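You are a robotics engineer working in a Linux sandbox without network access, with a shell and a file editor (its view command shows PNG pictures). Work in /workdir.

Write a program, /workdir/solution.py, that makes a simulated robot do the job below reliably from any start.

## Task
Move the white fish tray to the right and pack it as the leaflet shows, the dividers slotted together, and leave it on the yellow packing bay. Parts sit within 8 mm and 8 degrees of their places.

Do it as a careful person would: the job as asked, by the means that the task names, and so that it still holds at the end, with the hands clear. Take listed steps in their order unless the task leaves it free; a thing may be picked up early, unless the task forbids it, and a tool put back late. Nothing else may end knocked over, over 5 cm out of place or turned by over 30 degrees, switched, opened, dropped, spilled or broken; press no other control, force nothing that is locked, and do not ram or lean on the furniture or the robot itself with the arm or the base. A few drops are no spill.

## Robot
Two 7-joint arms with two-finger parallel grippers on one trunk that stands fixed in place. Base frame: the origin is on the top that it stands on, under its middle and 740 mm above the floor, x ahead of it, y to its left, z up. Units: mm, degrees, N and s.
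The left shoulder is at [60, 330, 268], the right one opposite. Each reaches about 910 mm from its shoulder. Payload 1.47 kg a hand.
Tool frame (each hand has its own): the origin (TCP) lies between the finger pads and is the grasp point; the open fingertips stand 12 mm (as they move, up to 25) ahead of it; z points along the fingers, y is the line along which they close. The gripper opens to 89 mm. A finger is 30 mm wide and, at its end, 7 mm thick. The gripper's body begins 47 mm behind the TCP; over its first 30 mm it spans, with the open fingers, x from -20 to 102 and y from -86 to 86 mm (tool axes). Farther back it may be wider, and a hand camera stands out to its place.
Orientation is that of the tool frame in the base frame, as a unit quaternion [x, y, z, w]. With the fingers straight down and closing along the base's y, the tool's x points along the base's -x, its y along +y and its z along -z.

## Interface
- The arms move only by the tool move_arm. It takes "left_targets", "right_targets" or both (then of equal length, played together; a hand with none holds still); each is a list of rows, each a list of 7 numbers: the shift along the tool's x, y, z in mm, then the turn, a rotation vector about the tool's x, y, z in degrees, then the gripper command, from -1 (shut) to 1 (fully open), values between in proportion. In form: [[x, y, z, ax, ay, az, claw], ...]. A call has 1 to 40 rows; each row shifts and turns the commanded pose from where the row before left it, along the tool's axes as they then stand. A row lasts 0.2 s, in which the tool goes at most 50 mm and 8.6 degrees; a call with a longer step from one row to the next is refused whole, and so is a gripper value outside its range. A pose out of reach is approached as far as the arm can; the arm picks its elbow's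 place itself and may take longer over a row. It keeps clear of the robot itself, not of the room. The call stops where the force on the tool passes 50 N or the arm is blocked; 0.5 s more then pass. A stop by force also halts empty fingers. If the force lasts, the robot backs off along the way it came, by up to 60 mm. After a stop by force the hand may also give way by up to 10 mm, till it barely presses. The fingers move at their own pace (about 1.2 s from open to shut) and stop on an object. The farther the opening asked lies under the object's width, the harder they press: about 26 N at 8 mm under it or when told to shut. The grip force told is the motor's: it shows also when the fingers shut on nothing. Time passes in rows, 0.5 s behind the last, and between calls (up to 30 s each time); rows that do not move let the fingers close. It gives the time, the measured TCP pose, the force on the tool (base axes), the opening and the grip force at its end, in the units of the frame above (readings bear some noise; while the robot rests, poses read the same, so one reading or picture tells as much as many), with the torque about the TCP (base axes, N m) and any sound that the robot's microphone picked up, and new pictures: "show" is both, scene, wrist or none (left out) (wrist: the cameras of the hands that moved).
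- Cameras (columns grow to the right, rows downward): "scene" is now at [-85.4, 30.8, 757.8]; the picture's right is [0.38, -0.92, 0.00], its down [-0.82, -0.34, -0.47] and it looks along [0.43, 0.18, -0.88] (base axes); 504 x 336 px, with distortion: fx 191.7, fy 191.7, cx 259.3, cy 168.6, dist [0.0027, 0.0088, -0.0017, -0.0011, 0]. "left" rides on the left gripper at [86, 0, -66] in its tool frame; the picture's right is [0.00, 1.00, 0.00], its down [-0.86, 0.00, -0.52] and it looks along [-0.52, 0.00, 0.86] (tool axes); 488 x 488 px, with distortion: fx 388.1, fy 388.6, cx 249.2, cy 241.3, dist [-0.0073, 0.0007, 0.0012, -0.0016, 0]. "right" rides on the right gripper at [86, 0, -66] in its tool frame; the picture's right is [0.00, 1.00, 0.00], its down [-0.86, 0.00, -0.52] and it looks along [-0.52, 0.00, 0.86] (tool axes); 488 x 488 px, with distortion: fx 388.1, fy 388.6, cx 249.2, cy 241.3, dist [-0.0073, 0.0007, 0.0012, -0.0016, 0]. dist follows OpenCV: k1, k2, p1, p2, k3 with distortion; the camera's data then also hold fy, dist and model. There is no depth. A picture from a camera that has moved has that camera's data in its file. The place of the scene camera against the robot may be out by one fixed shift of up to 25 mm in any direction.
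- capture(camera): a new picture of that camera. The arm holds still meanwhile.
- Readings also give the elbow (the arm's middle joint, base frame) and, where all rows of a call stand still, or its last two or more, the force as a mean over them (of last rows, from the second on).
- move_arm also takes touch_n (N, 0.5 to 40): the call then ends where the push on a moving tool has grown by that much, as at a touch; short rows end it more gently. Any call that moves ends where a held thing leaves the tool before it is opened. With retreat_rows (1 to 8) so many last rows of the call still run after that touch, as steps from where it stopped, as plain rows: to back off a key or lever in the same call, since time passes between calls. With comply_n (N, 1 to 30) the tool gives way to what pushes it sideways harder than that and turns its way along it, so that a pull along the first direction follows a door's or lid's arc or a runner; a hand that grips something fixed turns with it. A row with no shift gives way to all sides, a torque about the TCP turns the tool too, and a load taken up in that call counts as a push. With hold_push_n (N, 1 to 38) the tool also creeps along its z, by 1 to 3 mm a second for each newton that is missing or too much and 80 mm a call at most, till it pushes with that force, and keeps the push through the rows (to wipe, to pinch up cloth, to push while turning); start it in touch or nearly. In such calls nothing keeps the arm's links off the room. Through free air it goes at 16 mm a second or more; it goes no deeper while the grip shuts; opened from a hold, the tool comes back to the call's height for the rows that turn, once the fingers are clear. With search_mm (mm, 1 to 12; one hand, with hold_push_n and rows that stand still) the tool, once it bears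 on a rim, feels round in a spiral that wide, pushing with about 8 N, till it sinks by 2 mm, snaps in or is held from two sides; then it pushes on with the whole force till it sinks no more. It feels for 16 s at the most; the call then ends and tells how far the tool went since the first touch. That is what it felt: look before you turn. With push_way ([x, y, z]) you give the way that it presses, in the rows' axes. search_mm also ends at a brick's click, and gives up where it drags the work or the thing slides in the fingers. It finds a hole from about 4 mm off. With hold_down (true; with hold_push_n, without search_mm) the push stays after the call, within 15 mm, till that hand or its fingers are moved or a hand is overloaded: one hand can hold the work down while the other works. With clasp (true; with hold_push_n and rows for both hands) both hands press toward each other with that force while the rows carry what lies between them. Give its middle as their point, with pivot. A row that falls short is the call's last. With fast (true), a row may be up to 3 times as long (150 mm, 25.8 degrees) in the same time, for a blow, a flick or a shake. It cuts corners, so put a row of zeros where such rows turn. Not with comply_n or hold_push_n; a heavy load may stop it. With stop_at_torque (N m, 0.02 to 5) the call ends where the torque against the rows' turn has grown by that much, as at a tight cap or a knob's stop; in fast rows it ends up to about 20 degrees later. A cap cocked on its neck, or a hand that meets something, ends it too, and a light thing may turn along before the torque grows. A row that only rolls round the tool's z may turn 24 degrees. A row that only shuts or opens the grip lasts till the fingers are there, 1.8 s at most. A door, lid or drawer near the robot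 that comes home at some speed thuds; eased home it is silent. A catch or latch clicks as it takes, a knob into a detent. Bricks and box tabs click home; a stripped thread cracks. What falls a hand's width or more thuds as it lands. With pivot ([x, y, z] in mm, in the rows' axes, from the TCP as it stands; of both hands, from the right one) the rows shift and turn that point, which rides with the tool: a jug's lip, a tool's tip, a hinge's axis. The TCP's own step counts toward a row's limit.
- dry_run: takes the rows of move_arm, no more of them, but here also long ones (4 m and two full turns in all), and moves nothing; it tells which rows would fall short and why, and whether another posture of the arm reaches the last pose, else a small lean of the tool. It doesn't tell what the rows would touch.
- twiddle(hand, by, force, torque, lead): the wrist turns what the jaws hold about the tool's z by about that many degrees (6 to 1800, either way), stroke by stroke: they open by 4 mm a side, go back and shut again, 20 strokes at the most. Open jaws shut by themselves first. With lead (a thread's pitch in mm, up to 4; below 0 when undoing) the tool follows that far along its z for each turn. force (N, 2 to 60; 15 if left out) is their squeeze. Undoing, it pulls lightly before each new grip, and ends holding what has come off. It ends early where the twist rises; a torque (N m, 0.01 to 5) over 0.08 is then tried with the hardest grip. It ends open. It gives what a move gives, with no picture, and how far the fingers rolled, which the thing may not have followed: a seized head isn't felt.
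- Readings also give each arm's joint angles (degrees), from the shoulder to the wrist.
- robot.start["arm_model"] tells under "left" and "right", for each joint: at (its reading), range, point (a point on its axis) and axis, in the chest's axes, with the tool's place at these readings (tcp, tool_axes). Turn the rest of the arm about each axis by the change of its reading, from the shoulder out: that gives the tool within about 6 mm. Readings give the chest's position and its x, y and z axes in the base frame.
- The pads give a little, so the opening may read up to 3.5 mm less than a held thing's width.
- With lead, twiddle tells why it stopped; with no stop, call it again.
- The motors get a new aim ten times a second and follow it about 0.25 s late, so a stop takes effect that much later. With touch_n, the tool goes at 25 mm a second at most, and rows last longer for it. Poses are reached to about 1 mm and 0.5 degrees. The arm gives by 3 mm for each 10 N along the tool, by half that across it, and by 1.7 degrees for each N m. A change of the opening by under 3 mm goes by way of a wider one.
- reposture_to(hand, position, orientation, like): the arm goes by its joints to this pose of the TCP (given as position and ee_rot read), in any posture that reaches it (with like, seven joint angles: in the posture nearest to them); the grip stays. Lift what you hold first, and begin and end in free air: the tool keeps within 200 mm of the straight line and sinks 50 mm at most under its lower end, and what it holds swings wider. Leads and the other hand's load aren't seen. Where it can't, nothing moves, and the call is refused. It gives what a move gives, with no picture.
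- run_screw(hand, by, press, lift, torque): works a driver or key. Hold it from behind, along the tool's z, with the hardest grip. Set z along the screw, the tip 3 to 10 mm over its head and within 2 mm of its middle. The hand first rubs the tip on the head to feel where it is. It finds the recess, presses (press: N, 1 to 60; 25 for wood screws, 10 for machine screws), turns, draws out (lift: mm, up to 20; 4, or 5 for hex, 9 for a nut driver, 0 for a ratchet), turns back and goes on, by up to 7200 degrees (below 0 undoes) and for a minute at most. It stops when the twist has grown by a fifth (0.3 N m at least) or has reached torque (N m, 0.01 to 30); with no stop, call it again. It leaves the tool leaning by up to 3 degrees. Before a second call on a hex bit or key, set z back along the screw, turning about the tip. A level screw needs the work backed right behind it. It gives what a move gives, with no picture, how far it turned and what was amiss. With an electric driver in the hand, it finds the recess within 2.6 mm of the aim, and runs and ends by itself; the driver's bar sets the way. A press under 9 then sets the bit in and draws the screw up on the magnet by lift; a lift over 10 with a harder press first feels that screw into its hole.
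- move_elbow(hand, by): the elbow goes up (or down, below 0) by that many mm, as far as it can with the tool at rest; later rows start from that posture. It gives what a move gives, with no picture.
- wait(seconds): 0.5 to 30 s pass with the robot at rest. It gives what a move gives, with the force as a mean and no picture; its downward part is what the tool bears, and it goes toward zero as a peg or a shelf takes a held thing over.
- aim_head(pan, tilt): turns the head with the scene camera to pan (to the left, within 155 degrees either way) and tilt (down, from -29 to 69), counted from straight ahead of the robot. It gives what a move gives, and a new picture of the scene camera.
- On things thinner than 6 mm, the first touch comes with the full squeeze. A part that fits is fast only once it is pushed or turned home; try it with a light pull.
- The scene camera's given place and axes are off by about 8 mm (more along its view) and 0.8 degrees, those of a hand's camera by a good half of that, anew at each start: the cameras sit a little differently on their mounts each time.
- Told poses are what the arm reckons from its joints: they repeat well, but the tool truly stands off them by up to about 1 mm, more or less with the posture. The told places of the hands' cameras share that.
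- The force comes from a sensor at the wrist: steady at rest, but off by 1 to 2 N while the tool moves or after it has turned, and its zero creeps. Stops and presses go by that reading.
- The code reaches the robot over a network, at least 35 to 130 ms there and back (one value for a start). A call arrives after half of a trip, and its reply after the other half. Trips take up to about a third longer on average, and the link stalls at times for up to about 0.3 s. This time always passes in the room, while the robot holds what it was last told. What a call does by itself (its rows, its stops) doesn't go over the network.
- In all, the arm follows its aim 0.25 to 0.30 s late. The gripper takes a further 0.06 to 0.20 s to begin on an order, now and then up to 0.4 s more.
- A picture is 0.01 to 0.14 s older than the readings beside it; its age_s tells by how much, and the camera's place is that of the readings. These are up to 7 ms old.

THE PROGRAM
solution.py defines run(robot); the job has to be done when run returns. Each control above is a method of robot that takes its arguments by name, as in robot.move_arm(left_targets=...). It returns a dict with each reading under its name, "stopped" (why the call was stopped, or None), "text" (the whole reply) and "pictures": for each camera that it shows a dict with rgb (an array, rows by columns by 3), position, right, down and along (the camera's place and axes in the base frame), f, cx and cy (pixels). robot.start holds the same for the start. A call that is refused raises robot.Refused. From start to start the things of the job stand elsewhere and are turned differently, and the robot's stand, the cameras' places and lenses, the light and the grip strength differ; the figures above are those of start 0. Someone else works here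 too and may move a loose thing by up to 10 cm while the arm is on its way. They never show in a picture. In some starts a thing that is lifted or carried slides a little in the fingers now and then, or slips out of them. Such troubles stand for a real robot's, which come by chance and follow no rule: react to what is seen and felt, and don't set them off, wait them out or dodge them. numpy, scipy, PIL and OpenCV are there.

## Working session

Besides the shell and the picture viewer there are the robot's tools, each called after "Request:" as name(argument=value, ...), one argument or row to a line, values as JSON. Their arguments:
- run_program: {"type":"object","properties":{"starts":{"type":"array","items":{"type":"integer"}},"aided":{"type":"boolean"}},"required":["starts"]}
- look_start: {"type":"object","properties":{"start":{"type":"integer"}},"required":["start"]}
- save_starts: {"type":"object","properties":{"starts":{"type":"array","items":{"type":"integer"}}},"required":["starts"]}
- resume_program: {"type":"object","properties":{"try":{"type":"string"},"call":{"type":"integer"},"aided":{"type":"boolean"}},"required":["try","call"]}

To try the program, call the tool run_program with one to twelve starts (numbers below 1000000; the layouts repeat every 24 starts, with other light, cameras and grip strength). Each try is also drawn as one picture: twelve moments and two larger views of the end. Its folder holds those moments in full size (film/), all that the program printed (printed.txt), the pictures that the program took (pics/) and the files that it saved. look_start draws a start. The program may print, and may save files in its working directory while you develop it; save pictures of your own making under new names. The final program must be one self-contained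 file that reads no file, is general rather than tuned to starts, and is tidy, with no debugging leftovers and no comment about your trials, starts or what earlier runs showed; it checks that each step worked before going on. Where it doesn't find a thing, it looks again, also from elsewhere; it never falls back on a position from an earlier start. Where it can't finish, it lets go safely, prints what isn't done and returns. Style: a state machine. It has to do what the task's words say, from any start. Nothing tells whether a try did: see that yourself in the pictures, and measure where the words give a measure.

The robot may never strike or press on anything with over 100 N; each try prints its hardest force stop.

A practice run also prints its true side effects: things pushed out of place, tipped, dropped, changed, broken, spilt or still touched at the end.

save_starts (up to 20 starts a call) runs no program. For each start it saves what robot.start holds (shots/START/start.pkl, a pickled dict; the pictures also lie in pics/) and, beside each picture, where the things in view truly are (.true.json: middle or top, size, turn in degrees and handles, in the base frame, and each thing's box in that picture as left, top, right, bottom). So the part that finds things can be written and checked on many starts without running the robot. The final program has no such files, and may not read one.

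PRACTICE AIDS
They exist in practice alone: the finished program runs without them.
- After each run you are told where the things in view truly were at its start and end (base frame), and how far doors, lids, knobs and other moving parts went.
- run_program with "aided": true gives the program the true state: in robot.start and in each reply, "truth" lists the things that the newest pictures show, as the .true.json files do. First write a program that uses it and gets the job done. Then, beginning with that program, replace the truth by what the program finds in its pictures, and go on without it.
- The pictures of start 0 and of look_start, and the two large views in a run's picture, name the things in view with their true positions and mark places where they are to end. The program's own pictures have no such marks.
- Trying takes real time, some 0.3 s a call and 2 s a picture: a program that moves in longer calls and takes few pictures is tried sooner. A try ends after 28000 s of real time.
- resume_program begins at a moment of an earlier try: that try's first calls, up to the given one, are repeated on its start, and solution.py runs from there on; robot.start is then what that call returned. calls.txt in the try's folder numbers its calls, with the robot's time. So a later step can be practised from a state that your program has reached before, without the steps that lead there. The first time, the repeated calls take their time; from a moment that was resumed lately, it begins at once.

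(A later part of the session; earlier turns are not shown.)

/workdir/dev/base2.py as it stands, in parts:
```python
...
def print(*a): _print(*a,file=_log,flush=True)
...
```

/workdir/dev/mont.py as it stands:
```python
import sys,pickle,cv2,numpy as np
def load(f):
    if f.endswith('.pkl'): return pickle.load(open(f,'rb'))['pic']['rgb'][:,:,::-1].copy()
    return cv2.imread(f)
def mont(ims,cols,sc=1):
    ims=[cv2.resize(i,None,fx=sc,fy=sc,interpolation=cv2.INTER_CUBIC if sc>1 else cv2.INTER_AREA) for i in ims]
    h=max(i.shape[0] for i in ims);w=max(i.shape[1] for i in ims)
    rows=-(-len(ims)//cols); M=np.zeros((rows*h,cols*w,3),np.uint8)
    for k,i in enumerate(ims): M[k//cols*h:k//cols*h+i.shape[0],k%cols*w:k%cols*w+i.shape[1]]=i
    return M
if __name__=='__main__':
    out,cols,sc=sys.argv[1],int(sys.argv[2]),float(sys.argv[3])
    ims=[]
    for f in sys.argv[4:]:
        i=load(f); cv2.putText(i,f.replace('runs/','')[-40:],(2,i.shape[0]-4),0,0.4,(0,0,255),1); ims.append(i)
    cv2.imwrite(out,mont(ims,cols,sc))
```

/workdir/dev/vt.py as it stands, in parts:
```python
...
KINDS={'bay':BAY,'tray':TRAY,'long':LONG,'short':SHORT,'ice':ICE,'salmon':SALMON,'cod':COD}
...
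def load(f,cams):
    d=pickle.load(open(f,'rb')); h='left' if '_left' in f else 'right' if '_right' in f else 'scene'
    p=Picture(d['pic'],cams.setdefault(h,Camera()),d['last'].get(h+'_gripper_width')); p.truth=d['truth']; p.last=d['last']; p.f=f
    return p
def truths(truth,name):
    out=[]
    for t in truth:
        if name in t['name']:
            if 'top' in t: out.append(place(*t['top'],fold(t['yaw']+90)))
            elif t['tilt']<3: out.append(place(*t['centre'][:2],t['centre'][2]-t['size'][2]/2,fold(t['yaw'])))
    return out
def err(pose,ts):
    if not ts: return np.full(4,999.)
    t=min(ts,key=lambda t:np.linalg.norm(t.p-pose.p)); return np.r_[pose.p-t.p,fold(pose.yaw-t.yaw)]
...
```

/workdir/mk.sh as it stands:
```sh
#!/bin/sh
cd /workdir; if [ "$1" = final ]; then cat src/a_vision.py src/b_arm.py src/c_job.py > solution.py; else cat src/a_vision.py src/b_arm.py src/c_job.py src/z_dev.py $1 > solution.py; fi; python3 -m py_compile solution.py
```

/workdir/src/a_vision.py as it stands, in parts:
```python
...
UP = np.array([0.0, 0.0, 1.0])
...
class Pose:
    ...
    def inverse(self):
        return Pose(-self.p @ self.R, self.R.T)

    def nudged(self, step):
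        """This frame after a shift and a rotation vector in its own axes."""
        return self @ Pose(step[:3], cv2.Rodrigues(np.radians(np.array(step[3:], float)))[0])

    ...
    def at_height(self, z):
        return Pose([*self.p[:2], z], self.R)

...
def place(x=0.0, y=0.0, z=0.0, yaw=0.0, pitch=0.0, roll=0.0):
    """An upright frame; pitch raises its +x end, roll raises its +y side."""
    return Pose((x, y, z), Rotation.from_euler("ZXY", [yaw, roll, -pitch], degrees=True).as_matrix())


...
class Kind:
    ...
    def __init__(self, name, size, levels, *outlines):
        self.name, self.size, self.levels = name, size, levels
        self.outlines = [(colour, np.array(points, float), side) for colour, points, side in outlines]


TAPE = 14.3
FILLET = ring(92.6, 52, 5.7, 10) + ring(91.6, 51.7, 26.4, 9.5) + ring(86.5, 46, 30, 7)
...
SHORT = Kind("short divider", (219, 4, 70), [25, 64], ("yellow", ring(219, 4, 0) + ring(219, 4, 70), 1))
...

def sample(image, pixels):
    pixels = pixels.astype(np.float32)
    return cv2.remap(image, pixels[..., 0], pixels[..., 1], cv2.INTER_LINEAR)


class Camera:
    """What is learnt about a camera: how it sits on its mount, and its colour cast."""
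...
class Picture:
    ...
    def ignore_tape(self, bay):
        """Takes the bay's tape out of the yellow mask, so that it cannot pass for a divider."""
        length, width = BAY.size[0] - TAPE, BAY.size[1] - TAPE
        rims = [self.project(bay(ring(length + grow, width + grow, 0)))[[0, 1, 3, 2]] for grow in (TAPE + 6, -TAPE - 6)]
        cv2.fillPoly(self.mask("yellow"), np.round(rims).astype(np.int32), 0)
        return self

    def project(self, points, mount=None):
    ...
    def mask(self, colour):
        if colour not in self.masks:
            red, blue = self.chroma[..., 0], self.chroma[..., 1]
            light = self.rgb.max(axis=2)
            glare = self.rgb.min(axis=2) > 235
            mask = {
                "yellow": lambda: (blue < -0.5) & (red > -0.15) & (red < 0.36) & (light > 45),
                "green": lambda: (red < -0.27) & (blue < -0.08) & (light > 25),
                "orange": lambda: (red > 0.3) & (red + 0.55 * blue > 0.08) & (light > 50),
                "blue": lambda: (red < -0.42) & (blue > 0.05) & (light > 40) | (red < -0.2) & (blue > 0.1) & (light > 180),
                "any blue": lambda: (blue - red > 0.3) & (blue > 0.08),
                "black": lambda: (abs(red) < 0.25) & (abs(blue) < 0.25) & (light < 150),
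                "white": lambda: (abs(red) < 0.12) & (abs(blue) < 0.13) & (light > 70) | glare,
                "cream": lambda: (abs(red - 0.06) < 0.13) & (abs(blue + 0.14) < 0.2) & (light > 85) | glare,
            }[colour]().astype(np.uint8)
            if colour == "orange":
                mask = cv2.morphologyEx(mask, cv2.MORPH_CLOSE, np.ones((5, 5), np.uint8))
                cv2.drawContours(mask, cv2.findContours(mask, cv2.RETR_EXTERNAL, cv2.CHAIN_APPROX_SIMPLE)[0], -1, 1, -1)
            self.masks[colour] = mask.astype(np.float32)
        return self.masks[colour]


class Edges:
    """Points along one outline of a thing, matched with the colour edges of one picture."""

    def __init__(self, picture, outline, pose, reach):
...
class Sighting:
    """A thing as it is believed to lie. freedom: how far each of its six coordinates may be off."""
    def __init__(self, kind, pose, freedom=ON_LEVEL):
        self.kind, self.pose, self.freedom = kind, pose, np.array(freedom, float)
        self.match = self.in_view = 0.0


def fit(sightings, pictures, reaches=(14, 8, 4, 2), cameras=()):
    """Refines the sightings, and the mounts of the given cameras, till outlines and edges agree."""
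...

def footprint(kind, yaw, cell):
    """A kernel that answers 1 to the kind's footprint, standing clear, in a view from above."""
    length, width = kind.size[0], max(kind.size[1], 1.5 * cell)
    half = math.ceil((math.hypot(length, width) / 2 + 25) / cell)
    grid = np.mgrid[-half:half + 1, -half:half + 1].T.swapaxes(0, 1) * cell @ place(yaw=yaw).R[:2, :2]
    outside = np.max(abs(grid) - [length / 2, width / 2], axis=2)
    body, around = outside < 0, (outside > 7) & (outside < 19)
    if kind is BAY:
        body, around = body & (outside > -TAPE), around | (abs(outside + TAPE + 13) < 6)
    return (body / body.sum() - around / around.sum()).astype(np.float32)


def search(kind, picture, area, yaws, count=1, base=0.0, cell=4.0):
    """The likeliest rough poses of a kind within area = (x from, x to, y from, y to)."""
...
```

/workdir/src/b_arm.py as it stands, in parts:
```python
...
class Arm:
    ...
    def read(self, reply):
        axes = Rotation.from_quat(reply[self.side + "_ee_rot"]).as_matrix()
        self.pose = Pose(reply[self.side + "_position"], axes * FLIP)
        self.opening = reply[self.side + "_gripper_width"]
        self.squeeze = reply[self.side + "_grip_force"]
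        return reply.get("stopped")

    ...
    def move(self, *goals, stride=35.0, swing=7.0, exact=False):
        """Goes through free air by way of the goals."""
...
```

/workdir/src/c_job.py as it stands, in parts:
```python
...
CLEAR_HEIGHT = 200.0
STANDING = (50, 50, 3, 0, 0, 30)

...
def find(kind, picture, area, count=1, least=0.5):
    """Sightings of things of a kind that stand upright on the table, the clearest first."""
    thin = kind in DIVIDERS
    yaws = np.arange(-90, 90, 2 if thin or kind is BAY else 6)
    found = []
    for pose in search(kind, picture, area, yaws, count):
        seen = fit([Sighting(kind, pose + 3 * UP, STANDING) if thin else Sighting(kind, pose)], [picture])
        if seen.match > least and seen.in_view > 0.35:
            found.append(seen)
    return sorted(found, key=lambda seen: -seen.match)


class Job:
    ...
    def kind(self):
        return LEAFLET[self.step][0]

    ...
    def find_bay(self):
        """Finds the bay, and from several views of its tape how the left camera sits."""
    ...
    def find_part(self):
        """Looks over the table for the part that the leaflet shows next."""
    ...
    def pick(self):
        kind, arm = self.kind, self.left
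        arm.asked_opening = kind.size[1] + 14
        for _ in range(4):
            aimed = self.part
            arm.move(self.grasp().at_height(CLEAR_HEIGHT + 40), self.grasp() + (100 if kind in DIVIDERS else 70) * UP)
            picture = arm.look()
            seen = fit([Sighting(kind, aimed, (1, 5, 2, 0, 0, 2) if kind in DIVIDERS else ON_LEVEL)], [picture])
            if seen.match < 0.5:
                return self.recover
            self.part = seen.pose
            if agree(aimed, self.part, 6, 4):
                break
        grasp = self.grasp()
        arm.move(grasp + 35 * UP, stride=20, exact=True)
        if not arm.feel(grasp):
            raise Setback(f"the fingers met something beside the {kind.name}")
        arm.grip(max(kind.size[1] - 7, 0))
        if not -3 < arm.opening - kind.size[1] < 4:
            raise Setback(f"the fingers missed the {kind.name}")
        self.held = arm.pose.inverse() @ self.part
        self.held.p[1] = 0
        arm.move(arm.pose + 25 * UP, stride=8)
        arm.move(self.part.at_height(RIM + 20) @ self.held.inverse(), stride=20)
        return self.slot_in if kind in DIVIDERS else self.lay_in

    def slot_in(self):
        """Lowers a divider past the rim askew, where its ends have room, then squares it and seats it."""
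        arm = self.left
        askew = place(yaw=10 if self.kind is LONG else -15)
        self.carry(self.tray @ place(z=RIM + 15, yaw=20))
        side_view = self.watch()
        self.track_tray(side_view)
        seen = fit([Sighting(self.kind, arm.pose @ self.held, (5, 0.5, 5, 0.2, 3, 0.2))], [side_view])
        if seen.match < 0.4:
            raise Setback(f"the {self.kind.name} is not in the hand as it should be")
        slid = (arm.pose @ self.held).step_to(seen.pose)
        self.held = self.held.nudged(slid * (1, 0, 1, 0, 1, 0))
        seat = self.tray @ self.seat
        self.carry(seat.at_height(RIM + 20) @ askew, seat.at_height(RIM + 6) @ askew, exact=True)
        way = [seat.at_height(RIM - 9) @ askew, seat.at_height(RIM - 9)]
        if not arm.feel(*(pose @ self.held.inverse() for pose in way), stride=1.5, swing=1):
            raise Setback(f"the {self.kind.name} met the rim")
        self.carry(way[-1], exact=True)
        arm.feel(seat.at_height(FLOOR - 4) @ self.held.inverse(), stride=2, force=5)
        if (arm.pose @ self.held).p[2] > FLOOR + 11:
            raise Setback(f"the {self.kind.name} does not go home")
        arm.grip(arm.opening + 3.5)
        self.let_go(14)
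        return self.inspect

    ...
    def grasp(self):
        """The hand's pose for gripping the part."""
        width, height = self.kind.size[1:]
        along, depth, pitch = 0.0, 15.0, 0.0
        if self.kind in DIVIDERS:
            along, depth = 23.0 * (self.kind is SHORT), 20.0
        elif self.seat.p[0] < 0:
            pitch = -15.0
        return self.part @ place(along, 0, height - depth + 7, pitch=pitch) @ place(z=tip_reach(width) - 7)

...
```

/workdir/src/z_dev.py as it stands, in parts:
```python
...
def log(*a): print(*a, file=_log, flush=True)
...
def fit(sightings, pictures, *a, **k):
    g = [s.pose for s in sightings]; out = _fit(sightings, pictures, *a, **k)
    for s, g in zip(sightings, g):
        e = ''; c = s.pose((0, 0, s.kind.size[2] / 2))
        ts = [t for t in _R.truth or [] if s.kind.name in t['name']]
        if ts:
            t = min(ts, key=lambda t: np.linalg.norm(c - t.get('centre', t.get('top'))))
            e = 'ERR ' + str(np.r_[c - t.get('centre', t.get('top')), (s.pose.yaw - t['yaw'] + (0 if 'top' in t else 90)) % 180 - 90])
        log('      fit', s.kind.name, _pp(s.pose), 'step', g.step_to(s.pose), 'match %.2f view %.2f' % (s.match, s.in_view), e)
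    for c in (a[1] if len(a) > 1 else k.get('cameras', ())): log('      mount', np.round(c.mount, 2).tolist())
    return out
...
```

View /tmp/m.png

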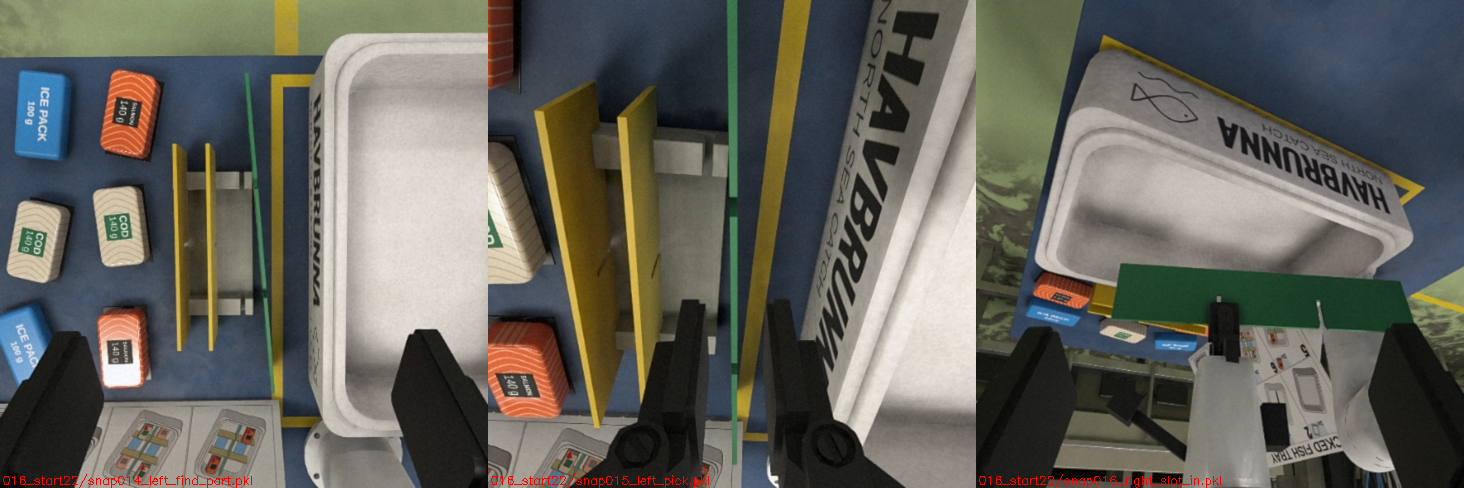

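```bash
cd /workdir && python3 - <<'E'
p='src/a_vision.py'; s=open(p).read()
s=s.replace('''def footprint(kind, yaw, cell):''','''def cover(kind, poses, pictures):
    """For each (origins, axes) pair, the share of the thing's body that shows its colour."""
    origins, axes = poses
    points = origins[:, None] + kind.body @ axes.transpose(0, 2, 1)
    colour = kind.outlines[0][0]
    return np.mean([sample(picture.likelihood(colour), picture.project(points), 0.5) for picture in pictures], axis=(0, 2))


def align(sighting, pictures, rounds=12, count=500):
    """Shifts a rough sighting, within its freedom, to where its body lies best on its colour."""
    chance = np.random.default_rng(0)
    guess, best = sighting.pose, np.zeros((1, 6))
    for spread in np.geomspace(1, 0.02, rounds):
        steps = best[chance.integers(len(best), size=count)] + spread * sighting.freedom * chance.normal(size=(count, 6))
        steps = np.vstack([best, steps])
        axes = guess.R @ Rotation.from_rotvec(steps[:, 3:], degrees=True).as_matrix()
        shares = cover(sighting.kind, (guess(steps[:, :3]), axes), pictures)
        best = steps[np.argsort(-shares)[:count // 25]]
    sighting.pose, sighting.cover = guess.nudged(best[0]), shares.max()
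    return sighting


def footprint(kind, yaw, cell):''')
s=s.replace('''def sample(image, pixels):
    pixels = pixels.astype(np.float32)
    return cv2.remap(image, pixels[..., 0], pixels[..., 1], cv2.INTER_LINEAR)''','''def sample(image, pixels, beyond=0.0):
    pixels = pixels.astype(np.float32)
    return cv2.remap(image, pixels[..., 0], pixels[..., 1], cv2.INTER_LINEAR, borderValue=beyond)''')
s=s.replace('''        return self.masks[colour]
''','''        return self.masks[colour]

    def likelihood(self, colour):
        """The colour's mask, softened, and undecided where the view is not clear."""
        return 0.5 + (cv2.GaussianBlur(self.mask(colour), (0, 0), 0.8) - 0.5) * self.clear
''')
s=s.replace('''side) for colour, points, side in outlines]
''','''side) for colour, points, side in outlines]
        along, across = np.linspace(-0.49, 0.49, size[0] // 12), (-0.4, 0.4) if size[1] > 10 else (0,)
        self.body = np.array(list(itertools.product(along, across, (0.05, 0.5, 0.95)))) * size
''')
s=s.replace("self.match = self.in_view = 0.0","self.match = self.in_view = self.cover = 0.0")
open(p,'w').write(s)
E
cat >> dev/vt.py <<'E'
import re
def runcams(r,upto=None):
    """cameras as the run calibrated them"""
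    cams={'left':Camera(),'right':Camera()}
    ms=[np.array(eval(l.split('mount')[1])) for l in open(r+'/log.txt') if 'mount' in l]
    cams['left'].mount=ms[0]; cams['right'].mount=ms[1] if len(ms)>1 else np.zeros(6)
    for h in cams:
        fs=sorted(glob.glob(r+f'/snap*_{h}_*.pkl'))
        if fs: load(fs[0],cams)
    return cams
def runbay(r):
    l=[l for l in open(r+'/log.txt') if 'fit packing bay' in l][0]; v=np.array(re.search(r'\[(.*?)\]',l)[1].split(),float); return place(*v[:4])
E
cat > dev/t7.py <<'E'
from vt import *
for r in sorted(glob.glob('runs/01[56]_*')):
    cams=runcams(r); bay=runbay(r); out=[]
    for f in [sorted(glob.glob(r+'/snap*find_bay.pkl'))[0],sorted(glob.glob(r+'/snap*find_part.pkl'))[0]]:
        p=load(f,cams).ignore_tape(bay)
        for n in ('long','short'):
            if n=='short' and 'bay' in f: continue
            k=KINDS[n]; c=bay((20,190,0))
            for pose in search(k,p,(c[0]-300,c[0]+300,c[1]-300,c[1]+300),np.arange(-90,90,2),1 if n=='long' else 3):
                t=time.time(); s=align(Sighting(k,pose+3*UP,(30,3,1,0,0,1)),[p]); e0=err(s.pose,truths(p.truth,n)); s.freedom=np.array((3,3,3,0,0,1.)); fit([s],[p],(6,4,2))
                e=err(s.pose,truths(p.truth,n))
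                out.append(f'{n[0]} c{s.cover:.2f} m{s.match:.2f} '+(str(np.round(e,1).tolist()) if abs(e).max()<30 else 'X'))
    print(r[5:],' | '.join(out).replace(', ',' '))
print(time.time()-t)
E
python3 dev/t7.py
```

```text
015_start1 l c0.86 m0.89 [-0.1 2.0 -4.7 0.0] | l c0.99 m0.99 [-0.4 0.5 -1.4 0.1] | s c0.92 m0.54 [-0.3 0.6 -1.1 0.1] | s c0.93 m0.84 [-0.3 0.7 -1.1 0.1] | s c0.89 m0.84 [-0.3 0.7 -0.8 0.1]
015_start14 l c0.96 m0.90 [1.4 -0.1 -2.1 -0.0] | l c0.99 m1.00 [1.4 -0.8 -1.0 -0.0] | s c0.92 m0.80 [1.5 -0.2 -2.5 -0.1] | s c0.90 m0.71 [1.8 -0.2 -5.3 -0.1] | s c0.62 m0.33 X
015_start2 l c0.99 m0.99 [0.9 0.4 -1.4 0.4] | l c0.98 m0.68 [1.4 -0.3 -0.1 0.4] | s c0.94 m0.94 [1.5 -0.1 -1.6 0.1] | s c0.96 m0.83 [1.4 -0.4 -0.7 0.0] | s c0.62 m0.37 X
015_start3 l c0.83 m0.89 [1.3 2.4 -5.6 -0.1] | l c0.99 m1.00 [0.6 -0.1 -1.1 -0.0] | s c0.92 m0.70 [2.0 0.8 -8.1 -0.0] | s c0.92 m0.94 [0.5 0.3 -1.6 -0.0] | s c0.92 m0.92 [0.7 0.5 -2.5 -0.0]
015_start4 l c0.97 m0.98 [-1.2 0.0 -1.7 0.2] | l c0.99 m0.99 [-0.5 -0.8 -0.6 0.2] | s c0.92 m0.86 [-0.1 -0.5 -2.1 0.2] | s c0.91 m0.63 [-0.1 -0.7 -1.6 0.2] | s c0.90 m0.62 [-0.2 -0.8 -1.2 0.2]
015_start5 l c0.90 m0.88 [1.0 1.5 -5.3 0.1] | l c0.99 m0.99 [0.2 -0.6 -1.4 0.1] | s c0.91 m0.84 [0.2 0.0 -3.7 0.1] | s c0.90 m0.68 [1.0 0.1 -7.1 0.0] | s c0.62 m0.03 X
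015_start6 l c0.90 m0.91 [0.4 1.4 -1.8 0.3] | l c0.98 m0.72 [0.9 1.6 -3.4 0.3] | s c0.88 m0.89 [0.9 2.3 -4.3 0.2] | s c0.91 m0.69 [1.5 2.1 -6.8 0.2] | s c0.88 m0.86 [1.2 2.5 -5.7 0.2]
015_start8 l c0.98 m0.95 [-0.2 2.0 -1.9 -0.0] | l c0.98 m0.95 [-0.4 1.3 -0.7 -0.1] | s c0.96 m0.89 [-0.4 1.6 -1.9 0.1] | s c0.94 m0.93 [-0.5 1.7 -1.2 -0.1] | s c0.96 m0.91 [-0.4 1.6 -1.6 0.1]
016_start10 l c0.98 m0.95 [-1.5 -0.2 -1.8 0.6] | l c0.98 m0.82 [-1.0 -0.9 -1.4 0.5] | s c0.92 m0.88 [-1.4 -0.1 -3.2 0.1] | s c0.87 m0.59 [-1.1 -0.3 -4.3 0.1] | s c0.92 m0.90 [-1.7 -0.4 -1.6 0.1]
016_start12 l c0.82 m0.91 [1.6 4.5 -6.1 -0.2] | l c0.99 m0.99 [0.2 0.8 -0.1 -0.0] | s c0.96 m0.85 [0.7 1.2 -0.0 -0.1] | s c0.96 m0.56 [0.7 1.2 0.3 -0.0] | s c0.62 m0.11 X
016_start13 l c0.82 m0.91 [0.6 1.5 -4.9 -0.0] | l c0.99 m0.99 [1.9 0.1 -3.6 0.1] | s c0.94 m0.93 [1.4 0.5 -4.2 -0.0] | s c0.85 m0.54 [2.2 0.6 -8.3 0.0] | s c0.85 m0.54 [2.0 0.5 -7.0 0.0]
016_start15 l c0.82 m0.90 [1.7 4.5 -6.2 -0.0] | l c0.99 m1.00 [-0.3 2.4 -1.8 0.1] | s c0.92 m0.80 [0.5 2.9 -5.5 0.1] | s c0.94 m0.97 [-0.2 2.8 -2.5 -0.0] | s c0.92 m0.78 [1.0 3.2 -8.7 0.1]
016_start16 l c0.88 m0.90 [1.9 2.8 -6.1 -0.1] | l c0.99 m1.00 [0.6 0.1 -1.4 -0.0] | s c0.95 m0.97 [0.6 0.4 -1.9 -0.0] | s c0.91 m0.63 [1.4 0.6 -5.8 0.1] | s c0.95 m0.98 [0.6 0.3 -1.7 -0.0]
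016_start17 l c0.98 m0.96 [0.3 0.7 -1.6 -0.1] | l c0.98 m0.96 [0.3 0.6 -0.9 -0.2] | s c0.93 m0.86 [0.3 0.8 -1.9 0.0] | s c0.93 m0.90 [0.5 1.0 -2.1 0.1] | s c0.63 m0.36 X
016_start18 l c0.92 m0.98 [-0.7 0.0 -2.5 -0.2] | l c0.98 m0.95 [-0.8 -0.3 -1.2 -0.2] | s c0.95 m0.95 [0.0 1.0 -7.3 0.1] | s c0.92 m0.91 [-1.1 0.7 -2.7 0.1] | s c0.92 m0.90 [-1.1 0.6 -2.0 0.1]
016_start19 l c0.82 m0.91 [0.9 0.5 -3.5 -0.1] | l c0.98 m1.00 [0.8 -1.0 -1.1 0.0] | s c0.92 m0.65 [0.8 -0.8 -1.9 -0.0] | s c0.94 m0.95 [0.8 -0.7 -2.0 -0.1] | s c0.94 m0.95 [0.8 -0.6 -2.2 -0.1]
016_start21 l c0.90 m0.98 [-1.0 -0.3 -2.3 0.6] | l c0.99 m0.99 [-1.3 -1.7 -1.2 0.7] | s c0.96 m0.93 [-1.0 -0.8 -3.1 0.3] | s c0.94 m0.84 [-1.2 -1.1 -2.1 0.2] | s c0.94 m0.86 [-1.2 -1.1 -1.9 0.2]
016_start22 l c0.94 m0.93 [-1.6 -0.7 -0.6 -0.6] | l c0.99 m0.98 [-2.0 -1.3 -0.5 -0.4] | s c0.93 m0.93 [-1.8 -0.3 -3.0 0.0] | s c0.93 m0.68 [-1.0 -0.3 -5.3 0.1] | s c0.93 m0.93 [-2.1 -0.7 -1.1 0.0]
016_start7 l c0.90 m0.89 [0.5 1.8 -4.5 -0.1] | l c0.99 m1.00 [-0.7 0.3 -1.1 0.0] | s c0.92 m0.63 [-0.4 0.5 -2.1 0.0] | s c0.92 m0.80 [-0.4 0.5 -1.7 -0.0] | s c0.92 m0.61 [-0.4 0.5 -2.0 0.0]
016_start9 l c0.94 m0.98 [-2.3 0.8 -2.1 0.2] | l c0.98 m0.89 [-2.0 0.2 -1.0 0.3] | s c0.93 m0.92 [-2.0 1.1 -2.2 0.1] | s c0.95 m0.86 [-2.0 0.9 -1.9 0.1] | s c0.93 m0.92 [-2.0 1.1 -2.1 0.1]
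0.06140756607055664
```

```bash
cd /workdir && python3 - <<'E'
p='src/c_job.py'; s=open(p).read()
s=s.replace('''        seen = fit([Sighting(kind, pose + 3 * UP, STANDING) if thin else Sighting(kind, pose)], [picture])
        if seen.match > least''','''        seen = Sighting(kind, pose)
        if thin:
            seen = align(Sighting(kind, pose + 4 * UP, STANDING), [picture])
            if seen.cover < 0.75:
                continue
            seen.freedom /= 2
        fit([seen], [picture], (6, 4, 2) if thin else (14, 8, 4, 2))
        if seen.match > least''')
s=s.replace("STANDING = (50, 50, 3, 0, 0, 30)","STANDING = (30, 3, 0, 0, 0, 1)")
s=s.replace("            seen.freedom /= 2\n","            seen.freedom[0] = 1\n")
s=s.replace("(1, 5, 2, 0, 0, 2) if kind","(1, 5, 0, 0, 0, 2) if kind")
s=s.replace('''        seen = fit([Sighting(self.kind, arm.pose @ self.held, (5, 0.5, 5, 0.2, 3, 0.2))], [side_view])
        if seen.match < 0.4:''','''        seen = align(Sighting(self.kind, arm.pose @ self.held, (25, 0, 6, 0, 5, 0)), [side_view])
        seen.freedom = np.array([3, 0.5, 3, 0.2, 2, 0.2])
        if fit([seen], [side_view], (8, 4, 2)).match < 0.4:''')
s=s.replace("23.0 * (self.kind is SHORT)","28.0 * (self.kind is SHORT)")
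s=s.replace('''        grasp = self.grasp()
        self.left.move(grasp.at_height(CLEAR_HEIGHT + 10)''','''        grasp = self.part @ self.held.inverse()
        self.left.move(grasp.at_height(CLEAR_HEIGHT + 10)''')
open(p,'w').write(s)
p='src/z_dev.py'; s=open(p).read()
s=s.replace("'match %.2f view %.2f' % (s.match, s.in_view), e)","'match %.2f view %.2f' % (s.match, s.in_view), e, 'cover %.2f' % s.cover if s.cover else '')")
open(p,'w').write(s)
E
./mk.sh
```

```text
(no output)
```

Request:
run_program(
  starts=[20,22,23,100,101,102,103,104,105,106,107,108],
  aided=true,
)

```text
start 20: the program ran to its end; ended at 457 s after 254 calls; force stops 0; side effects: none; picture: runs/017_start20/film.png
truly, at the start (base frame, mm): yellow packing bay top [315.0, 275.0, 0.0], turned 90.0 degrees; white fish tray middle [286.0, -63.0, 55.0], turned 167.0 degrees; long divider middle [335.0, 471.0, 41.0], turned -180.0 degrees; short divider middle [335.0, 505.0, 41.0], turned -180.0 degrees; short divider middle [335.0, 539.0, 41.0], turned -180.0 degrees; salmon portion middle [466.0, 594.0, 15.0], turned 170.0 degrees; cod portion middle [320.0, 696.0, 15.0], turned 167.0 degrees; small ice pack middle [457.0, 724.0, 12.0], turned -167.0 degrees; salmon portion middle [200.0, 610.0, 15.0], turned -177.0 degrees; cod portion middle [329.0, 611.0, 15.0], turned 176.0 degrees; small ice pack middle [194.0, 715.0, 12.0], turned -180.0 degrees; leaflet middle [16.0, 652.0, 133.0], turned 94.0 degrees
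truly, at the end (base frame, mm): white fish tray middle [343.0, 274.0, 55.0], turned 180.0 degrees; long divider middle [342.0, 276.0, 56.0], turned -180.0 degrees; short divider middle [401.0, 277.0, 56.0], turned -90.0 degrees; short divider middle [283.0, 276.0, 56.0], turned -90.0 degrees; salmon portion middle [460.0, 220.0, 36.0], turned 179.0 degrees; cod portion middle [226.0, 220.0, 36.0], turned 179.0 degrees; small ice pack middle [342.0, 219.0, 33.0], turned 180.0 degrees; salmon portion middle [225.0, 333.0, 36.0], turned -180.0 degrees; cod portion middle [461.0, 333.0, 36.0], turned -180.0 degrees; small ice pack middle [342.0, 333.0, 33.0], turned -180.0 degrees
lay_in: stopped in row 13 (left hand): the held thing left the tool; the commanded pose is now the measured one

start 22: the program ran to its end; ended at 489 s after 292 calls; force stops 0; side effects: none; picture: runs/017_start22/film.png
truly, at the start (base frame, mm): yellow packing bay top [315.0, 275.0, 0.0], turned 90.0 degrees; white fish tray middle [336.0, 43.0, 55.0], turned 178.0 degrees; long divider middle [345.0, 451.0, 35.0], turned -175.0 degrees; short divider middle [335.0, 505.0, 41.0], turned -180.0 degrees; short divider middle [335.0, 539.0, 41.0], turned -180.0 degrees; salmon portion middle [487.0, 600.0, 15.0], turned 168.0 degrees; cod portion middle [340.0, 716.0, 15.0], turned 166.0 degrees; small ice pack middle [487.0, 705.0, 12.0], turned 173.0 degrees; salmon portion middle [207.0, 619.0, 15.0], turned -178.0 degrees; cod portion middle [357.0, 615.0, 15.0], turned -174.0 degrees; small ice pack middle [208.0, 737.0, 12.0], turned -161.0 degrees; leaflet middle [35.0, 636.0, 133.0], turned 90.0 degrees
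truly, at the end (base frame, mm): yellow packing bay top [315.0, 275.0, 0.0], turned 90.0 degrees; white fish tray middle [344.0, 277.0, 55.0], turned 180.0 degrees; long divider middle [342.0, 279.0, 56.0], turned -180.0 degrees; short divider middle [401.0, 279.0, 56.0], turned -91.0 degrees; short divider middle [284.0, 279.0, 56.0], turned -90.0 degrees; salmon portion middle [460.0, 219.0, 36.0], turned 180.0 degrees; cod portion middle [225.0, 220.0, 36.0], turned 179.0 degrees; small ice pack middle [343.0, 219.0, 33.0], turned 180.0 degrees; salmon portion middle [225.0, 332.0, 36.0], turned -180.0 degrees; cod portion middle [461.0, 331.0, 36.0], turned 179.0 degrees; small ice pack middle [344.0, 332.0, 33.0], turned -180.0 degrees
pick: stopped in row 4 (left hand): the held thing left the tool; the commanded pose is now the measured one
pick: the fingers missed the cod portion

start 23: the program ran to its end; ended at 266 s after 172 calls; force stops 0; side effects: none; picture: runs/017_start23/film.png
truly, at the start (base frame, mm): yellow packing bay top [365.0, 275.0, 0.0], turned 90.0 degrees; white fish tray middle [293.0, -87.0, 55.0], turned 179.0 degrees; long divider middle [385.0, 471.0, 41.0], turned -180.0 degrees; short divider middle [385.0, 505.0, 41.0], turned -180.0 degrees; short divider middle [385.0, 539.0, 41.0], turned -180.0 degrees; salmon portion middle [512.0, 606.0, 15.0], turned 179.0 degrees; cod portion middle [391.0, 721.0, 15.0], turned -178.0 degrees; small ice pack middle [522.0, 732.0, 12.0], turned 174.0 degrees; salmon portion middle [250.0, 595.0, 15.0], turned -175.0 degrees; cod portion middle [389.0, 629.0, 15.0], turned -170.0 degrees; small ice pack middle [270.0, 732.0, 12.0], turned 176.0 degrees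; leaflet middle [73.0, 628.0, 133.0], turned 92.0 degrees
truly, at the end (base frame, mm): yellow packing bay top [365.0, 275.0, 0.0], turned 90.0 degrees; white fish tray middle [366.0, 273.0, 55.0], turned -180.0 degrees; long divider middle [365.0, 273.0, 56.0], turned -180.0 degrees; short divider middle [384.0, 439.0, 18.0], turned -180.0 degrees; short divider middle [423.0, 274.0, 56.0], turned -90.0 degrees; salmon portion middle [512.0, 606.0, 15.0], turned 179.0 degrees; cod portion middle [391.0, 721.0, 15.0], turned -178.0 degrees; small ice pack middle [522.0, 732.0, 12.0], turned 174.0 degrees; salmon portion middle [250.0, 595.0, 15.0], turned -175.0 degrees; cod portion middle [389.0, 629.0, 15.0], turned -170.0 degrees; small ice pack middle [270.0, 732.0, 12.0], turned 176.0 degrees
slot_in: stopped in row 7 (left hand): the held thing left the tool; the commanded pose is now the measured one
pick: stopped in row 2 (left hand): the held thing left the tool; the commanded pose is now the measured one
find_part: no short divider is to be seen
find_part: no short divider is to be seen
find_part: no short divider is to be seen
find_part: no short divider is to be seen
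Not done: short divider
Not done: ice pack
Not done: ice pack
Not done: salmon portion
Not done: salmon portion
Not done: cod portion
Not done: cod portion

start 100: the program ran to its end; ended at 491 s after 289 calls; force stops 0; side effects: none; picture: runs/017_start100/film.png
truly, at the start (base frame, mm): yellow packing bay top [315.0, 275.0, 0.0], turned 90.0 degrees; white fish tray middle [335.0, 68.0, 55.0], turned 178.0 degrees; long divider middle [341.0, 453.0, 35.0], turned -179.0 degrees; short divider middle [335.0, 505.0, 41.0], turned -180.0 degrees; short divider middle [335.0, 539.0, 41.0], turned -180.0 degrees; salmon portion middle [460.0, 605.0, 15.0], turned 177.0 degrees; cod portion middle [338.0, 735.0, 15.0], turned -167.0 degrees; small ice pack middle [480.0, 724.0, 12.0], turned 159.0 degrees; salmon portion middle [191.0, 609.0, 15.0], turned -179.0 degrees; cod portion middle [325.0, 625.0, 15.0], turned -177.0 degrees; small ice pack middle [195.0, 719.0, 12.0], turned -160.0 degrees; leaflet middle [1.0, 664.0, 133.0], turned 97.0 degrees
truly, at the end (base frame, mm): yellow packing bay top [315.0, 275.0, 0.0], turned 90.0 degrees; white fish tray middle [343.0, 277.0, 55.0], turned -180.0 degrees; long divider middle [342.0, 279.0, 56.0], turned -180.0 degrees; short divider middle [400.0, 279.0, 56.0], turned -90.0 degrees; short divider middle [283.0, 278.0, 56.0], turned -90.0 degrees; salmon portion middle [460.0, 223.0, 36.0], turned -180.0 degrees; cod portion middle [226.0, 221.0, 36.0], turned 180.0 degrees; small ice pack middle [342.0, 335.0, 33.0], turned 180.0 degrees; salmon portion middle [223.0, 334.0, 36.0], turned -180.0 degrees; cod portion middle [459.0, 335.0, 36.0], turned 180.0 degrees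; small ice pack middle [342.0, 222.0, 33.0], turned -179.0 degrees
pick: stopped in row 3 (left hand): the held thing left the tool; the commanded pose is now the measured one
pick: stopped in row 4 (left hand): the held thing left the tool; the commanded pose is now the measured one

start 101: the program ran to its end; ended at 434 s after 252 calls; force stops 0; side effects: none; picture: runs/017_start101/film.png
truly, at the start (base frame, mm): yellow packing bay top [365.0, 275.0, 0.0], turned 90.0 degrees; white fish tray middle [336.0, -58.0, 55.0], turned -164.0 degrees; long divider middle [385.0, 471.0, 41.0], turned -180.0 degrees; short divider middle [385.0, 505.0, 41.0], turned -180.0 degrees; short divider middle [385.0, 539.0, 41.0], turned -180.0 degrees; salmon portion middle [515.0, 614.0, 15.0], turned -177.0 degrees; cod portion middle [372.0, 726.0, 15.0], turned 171.0 degrees; small ice pack middle [529.0, 721.0, 12.0], turned 155.0 degrees; salmon portion middle [233.0, 610.0, 15.0], turned -180.0 degrees; cod portion middle [362.0, 602.0, 15.0], turned 180.0 degrees; leaflet middle [40.0, 638.0, 133.0], turned 94.0 degrees
truly, at the end (base frame, mm): yellow packing bay top [365.0, 275.0, 0.0], turned 90.0 degrees; white fish tray middle [367.0, 275.0, 55.0], turned -180.0 degrees; long divider middle [367.0, 275.0, 56.0], turned 180.0 degrees; short divider middle [425.0, 275.0, 56.0], turned -90.0 degrees; short divider middle [308.0, 275.0, 56.0], turned -90.0 degrees; salmon portion middle [484.0, 218.0, 36.0], turned -180.0 degrees; cod portion middle [249.0, 216.0, 36.0], turned 178.0 degrees; small ice pack middle [368.0, 218.0, 33.0], turned 180.0 degrees; salmon portion middle [251.0, 331.0, 36.0], turned 180.0 degrees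; cod portion middle [482.0, 331.0, 36.0], turned -180.0 degrees; small ice pack middle [366.0, 330.0, 33.0], turned -180.0 degrees
pick: the fingers missed the salmon portion

start 102: the program ran to its end; ended at 429 s after 260 calls; force stops 0; side effects: none; picture: runs/017_start102/film.png
truly, at the start (base frame, mm): yellow packing bay top [315.0, 275.0, 0.0], turned 90.0 degrees; white fish tray middle [272.0, 78.0, 55.0], turned -176.0 degrees; long divider middle [333.0, 449.0, 35.0], turned -176.0 degrees; short divider middle [335.0, 505.0, 41.0], turned -180.0 degrees; short divider middle [335.0, 539.0, 41.0], turned -180.0 degrees; salmon portion middle [480.0, 596.0, 15.0], turned 168.0 degrees; cod portion middle [323.0, 720.0, 15.0], turned -178.0 degrees; small ice pack middle [479.0, 701.0, 12.0], turned 154.0 degrees; salmon portion middle [203.0, 606.0, 15.0], turned -178.0 degrees; cod portion middle [321.0, 599.0, 15.0], turned -177.0 degrees; small ice pack middle [203.0, 729.0, 12.0], turned -180.0 degrees; leaflet middle [9.0, 614.0, 133.0], turned 85.0 degrees
truly, at the end (base frame, mm): white fish tray middle [343.0, 277.0, 55.0], turned 180.0 degrees; long divider middle [343.0, 277.0, 56.0], turned -180.0 degrees; short divider middle [401.0, 277.0, 56.0], turned -90.0 degrees; short divider middle [285.0, 276.0, 56.0], turned -90.0 degrees; salmon portion middle [460.0, 219.0, 36.0], turned -180.0 degrees; cod portion middle [227.0, 220.0, 36.0], turned -179.0 degrees; small ice pack middle [344.0, 219.0, 33.0], turned -180.0 degrees; salmon portion middle [226.0, 332.0, 36.0], turned -180.0 degrees; cod portion middle [461.0, 332.0, 36.0], turned -180.0 degrees; small ice pack middle [343.0, 332.0, 33.0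], turned -180.0 degrees

start 103: the program ran to its end; ended at 415 s after 236 calls; force stops 0; side effects: none; picture: runs/017_start103/film.png
truly, at the start (base frame, mm): yellow packing bay top [365.0, 275.0, 0.0], turned 90.0 degrees; white fish tray middle [289.0, 11.0, 55.0], turned 165.0 degrees; long divider middle [385.0, 471.0, 41.0], turned -180.0 degrees; short divider middle [385.0, 505.0, 41.0], turned -180.0 degrees; short divider middle [385.0, 539.0, 41.0], turned -180.0 degrees; salmon portion middle [525.0, 617.0, 15.0], turned 177.0 degrees; cod portion middle [377.0, 738.0, 15.0], turned 150.0 degrees; small ice pack middle [532.0, 721.0, 12.0], turned -178.0 degrees; salmon portion middle [256.0, 612.0, 15.0], turned 175.0 degrees; cod portion middle [406.0, 614.0, 15.0], turned -176.0 degrees; small ice pack middle [238.0, 701.0, 12.0], turned -167.0 degrees; leaflet middle [56.0, 628.0, 133.0], turned 92.0 degrees
truly, at the end (base frame, mm): white fish tray middle [366.0, 273.0, 55.0], turned -180.0 degrees; long divider middle [366.0, 273.0, 56.0], turned 180.0 degrees; short divider middle [424.0, 273.0, 56.0], turned -90.0 degrees; short divider middle [308.0, 274.0, 56.0], turned -90.0 degrees; salmon portion middle [481.0, 218.0, 36.0], turned -179.0 degrees; cod portion middle [247.0, 217.0, 36.0], turned 178.0 degrees; small ice pack middle [365.0, 331.0, 33.0], turned -180.0 degrees; salmon portion middle [246.0, 330.0, 36.0], turned -179.0 degrees; cod portion middle [481.0, 330.0, 36.0], turned 177.0 degrees; small ice pack middle [364.0, 216.0, 33.0], turned 180.0 degrees

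start 104: the program ran to its end; ended at 451 s after 262 calls; force stops 0; side effects: none; picture: runs/017_start104/film.png
truly, at the start (base frame, mm): yellow packing bay top [365.0, 225.0, 0.0], turned 90.0 degrees; white fish tray middle [262.0, -82.0, 55.0], turned -179.0 degrees; long divider middle [416.0, 398.0, 35.0], turned -173.0 degrees; short divider middle [385.0, 455.0, 41.0], turned -180.0 degrees; short divider middle [385.0, 489.0, 41.0], turned -180.0 degrees; salmon portion middle [509.0, 547.0, 15.0], turned 172.0 degrees; cod portion middle [392.0, 656.0, 15.0], turned -180.0 degrees; small ice pack middle [535.0, 642.0, 12.0], turned 169.0 degrees; cod portion middle [391.0, 577.0, 15.0], turned 179.0 degrees; small ice pack middle [251.0, 631.0, 12.0], turned 179.0 degrees; leaflet middle [45.0, 617.0, 133.0], turned 85.0 degrees
truly, at the end (base frame, mm): yellow packing bay top [365.0, 225.0, 0.0], turned 90.0 degrees; white fish tray middle [365.0, 227.0, 55.0], turned 180.0 degrees; long divider middle [366.0, 227.0, 56.0], turned 180.0 degrees; short divider middle [425.0, 227.0, 56.0], turned -90.0 degrees; short divider middle [308.0, 228.0, 56.0], turned -89.0 degrees; salmon portion middle [481.0, 171.0, 36.0], turned 180.0 degrees; cod portion middle [248.0, 171.0, 36.0], turned 180.0 degrees; small ice pack middle [366.0, 285.0, 33.0], turned 180.0 degrees; salmon portion middle [249.0, 284.0, 36.0], turned 179.0 degrees; cod portion middle [482.0, 286.0, 36.0], turned -180.0 degrees; small ice pack middle [366.0, 172.0, 33.0], turned -179.0 degrees

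start 105: the program ran to its end; ended at 462 s after 276 calls; force stops 0; side effects: none; picture: runs/017_start105/film.png
truly, at the start (base frame, mm): yellow packing bay top [365.0, 275.0, 0.0], turned 90.0 degrees; white fish tray middle [306.0, -10.0, 55.0], turned -161.0 degrees; long divider middle [377.0, 454.0, 35.0], turned -180.0 degrees; short divider middle [385.0, 505.0, 41.0], turned -180.0 degrees; short divider middle [385.0, 539.0, 41.0], turned -180.0 degrees; salmon portion middle [499.0, 592.0, 15.0], turned 171.0 degrees; cod portion middle [387.0, 712.0, 15.0], turned 177.0 degrees; small ice pack middle [524.0, 693.0, 12.0], turned -163.0 degrees; salmon portion middle [260.0, 612.0, 15.0], turned 176.0 degrees; cod portion middle [380.0, 610.0, 15.0], turned -177.0 degrees; small ice pack middle [254.0, 705.0, 12.0], turned -157.0 degrees; leaflet middle [47.0, 649.0, 133.0], turned 84.0 degrees
truly, at the end (base frame, mm): yellow packing bay top [365.0, 275.0, 0.0], turned 90.0 degrees; white fish tray middle [365.0, 278.0, 55.0], turned -180.0 degrees; long divider middle [363.0, 279.0, 56.0], turned -180.0 degrees; short divider middle [422.0, 279.0, 56.0], turned -90.0 degrees; short divider middle [305.0, 279.0, 56.0], turned -90.0 degrees; salmon portion middle [483.0, 222.0, 36.0], turned 180.0 degrees; cod portion middle [247.0, 221.0, 36.0], turned 180.0 degrees; small ice pack middle [366.0, 334.0, 33.0], turned -180.0 degrees; salmon portion middle [245.0, 334.0, 36.0], turned -179.0 degrees; cod portion middle [481.0, 334.0, 36.0], turned 179.0 degrees; small ice pack middle [364.0, 222.0, 33.0], turned -180.0 degrees
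pick: stopped in row 6 (left hand): the held thing left the tool; the commanded pose is now the measured one

start 106: the program ran to its end; ended at 476 s after 283 calls; force stops 0; side effects: none; picture: runs/017_start106/film.png
truly, at the start (base frame, mm): yellow packing bay top [365.0, 275.0, 0.0], turned 90.0 degrees; white fish tray middle [332.0, 53.0, 55.0], turned -164.0 degrees; long divider middle [380.0, 450.0, 35.0], turned 176.0 degrees; short divider middle [385.0, 505.0, 41.0], turned -180.0 degrees; short divider middle [385.0, 539.0, 41.0], turned -180.0 degrees; salmon portion middle [517.0, 596.0, 15.0], turned 168.0 degrees; cod portion middle [375.0, 697.0, 15.0], turned -173.0 degrees; small ice pack middle [526.0, 715.0, 12.0], turned 161.0 degrees; salmon portion middle [260.0, 600.0, 15.0], turned -172.0 degrees; cod portion middle [383.0, 613.0, 15.0], turned -180.0 degrees; small ice pack middle [250.0, 695.0, 12.0], turned -177.0 degrees; leaflet middle [85.0, 658.0, 133.0], turned 91.0 degrees
truly, at the end (base frame, mm): yellow packing bay top [365.0, 275.0, 0.0], turned 90.0 degrees; white fish tray middle [366.0, 276.0, 55.0], turned -180.0 degrees; long divider middle [365.0, 278.0, 56.0], turned -180.0 degrees; short divider middle [423.0, 279.0, 56.0], turned -90.0 degrees; short divider middle [306.0, 278.0, 56.0], turned -90.0 degrees; salmon portion middle [482.0, 221.0, 36.0], turned 180.0 degrees; cod portion middle [247.0, 218.0, 36.0], turned 180.0 degrees; small ice pack middle [366.0, 333.0, 33.0], turned -180.0 degrees; salmon portion middle [248.0, 332.0, 36.0], turned 180.0 degrees; cod portion middle [482.0, 333.0, 36.0], turned -179.0 degrees; small ice pack middle [365.0, 220.0, 33.0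], turned -179.0 degrees
pick: stopped in row 2 (left hand): the held thing left the tool; the commanded pose is now the measured one
pick: the left arm does not reach its goal

start 107: the program ran to its end; ended at 422 s after 237 calls; force stops 0; side effects: none; picture: runs/017_start107/film.png
truly, at the start (base frame, mm): yellow packing bay top [315.0, 275.0, 0.0], turned 90.0 degrees; white fish tray middle [332.0, -31.0, 55.0], turned -177.0 degrees; long divider middle [335.0, 471.0, 41.0], turned -180.0 degrees; short divider middle [335.0, 505.0, 41.0], turned -180.0 degrees; short divider middle [335.0, 539.0, 41.0], turned -180.0 degrees; salmon portion middle [483.0, 604.0, 15.0], turned -164.0 degrees; cod portion middle [329.0, 713.0, 15.0], turned -158.0 degrees; small ice pack middle [480.0, 728.0, 12.0], turned 179.0 degrees; salmon portion middle [185.0, 607.0, 15.0], turned -176.0 degrees; cod portion middle [355.0, 610.0, 15.0], turned -176.0 degrees; small ice pack middle [192.0, 711.0, 12.0], turned 170.0 degrees; leaflet middle [20.0, 661.0, 133.0], turned 90.0 degrees
truly, at the end (base frame, mm): white fish tray middle [344.0, 274.0, 55.0], turned 180.0 degrees; long divider middle [343.0, 276.0, 56.0], turned -180.0 degrees; short divider middle [401.0, 276.0, 56.0], turned -90.0 degrees; short divider middle [285.0, 276.0, 56.0], turned -90.0 degrees; salmon portion middle [460.0, 219.0, 36.0], turned 180.0 degrees; cod portion middle [227.0, 219.0, 36.0], turned -180.0 degrees; small ice pack middle [344.0, 332.0, 33.0], turned -180.0 degrees; salmon portion middle [228.0, 331.0, 36.0], turned -180.0 degrees; cod portion middle [461.0, 332.0, 36.0], turned -179.0 degrees; small ice pack middle [343.0, 218.0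, 33.0], turned -180.0 degrees

start 108: the program ran to its end; ended at 430 s after 241 calls; force stops 0; side effects: none; picture: runs/017_start108/film.png
truly, at the start (base frame, mm): yellow packing bay top [315.0, 275.0, 0.0], turned 90.0 degrees; white fish tray middle [293.0, -19.0, 55.0], turned -169.0 degrees; long divider middle [335.0, 471.0, 41.0], turned -180.0 degrees; short divider middle [335.0, 505.0, 41.0], turned -180.0 degrees; short divider middle [335.0, 539.0, 41.0], turned -180.0 degrees; salmon portion middle [466.0, 613.0, 15.0], turned -175.0 degrees; cod portion middle [343.0, 712.0, 15.0], turned -176.0 degrees; small ice pack middle [481.0, 733.0, 12.0], turned 176.0 degrees; salmon portion middle [197.0, 598.0, 15.0], turned -172.0 degrees; cod portion middle [326.0, 625.0, 15.0], turned -176.0 degrees; small ice pack middle [197.0, 708.0, 12.0], turned -173.0 degrees; leaflet middle [17.0, 610.0, 133.0], turned 93.0 degrees
truly, at the end (base frame, mm): white fish tray middle [344.0, 273.0, 55.0], turned 180.0 degrees; long divider middle [343.0, 274.0, 56.0], turned 180.0 degrees; short divider middle [401.0, 274.0, 56.0], turned -91.0 degrees; short divider middle [284.0, 274.0, 56.0], turned -90.0 degrees; salmon portion middle [461.0, 217.0, 36.0], turned 179.0 degrees; cod portion middle [225.0, 217.0, 36.0], turned 179.0 degrees; small ice pack middle [343.0, 331.0, 33.0], turned 179.0 degrees; salmon portion middle [227.0, 331.0, 36.0], turned -180.0 degrees; cod portion middle [461.0, 329.0, 36.0], turned 179.0 degrees; small ice pack middle [342.0, 216.0, 33.0], turned 180.0 degrees
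```

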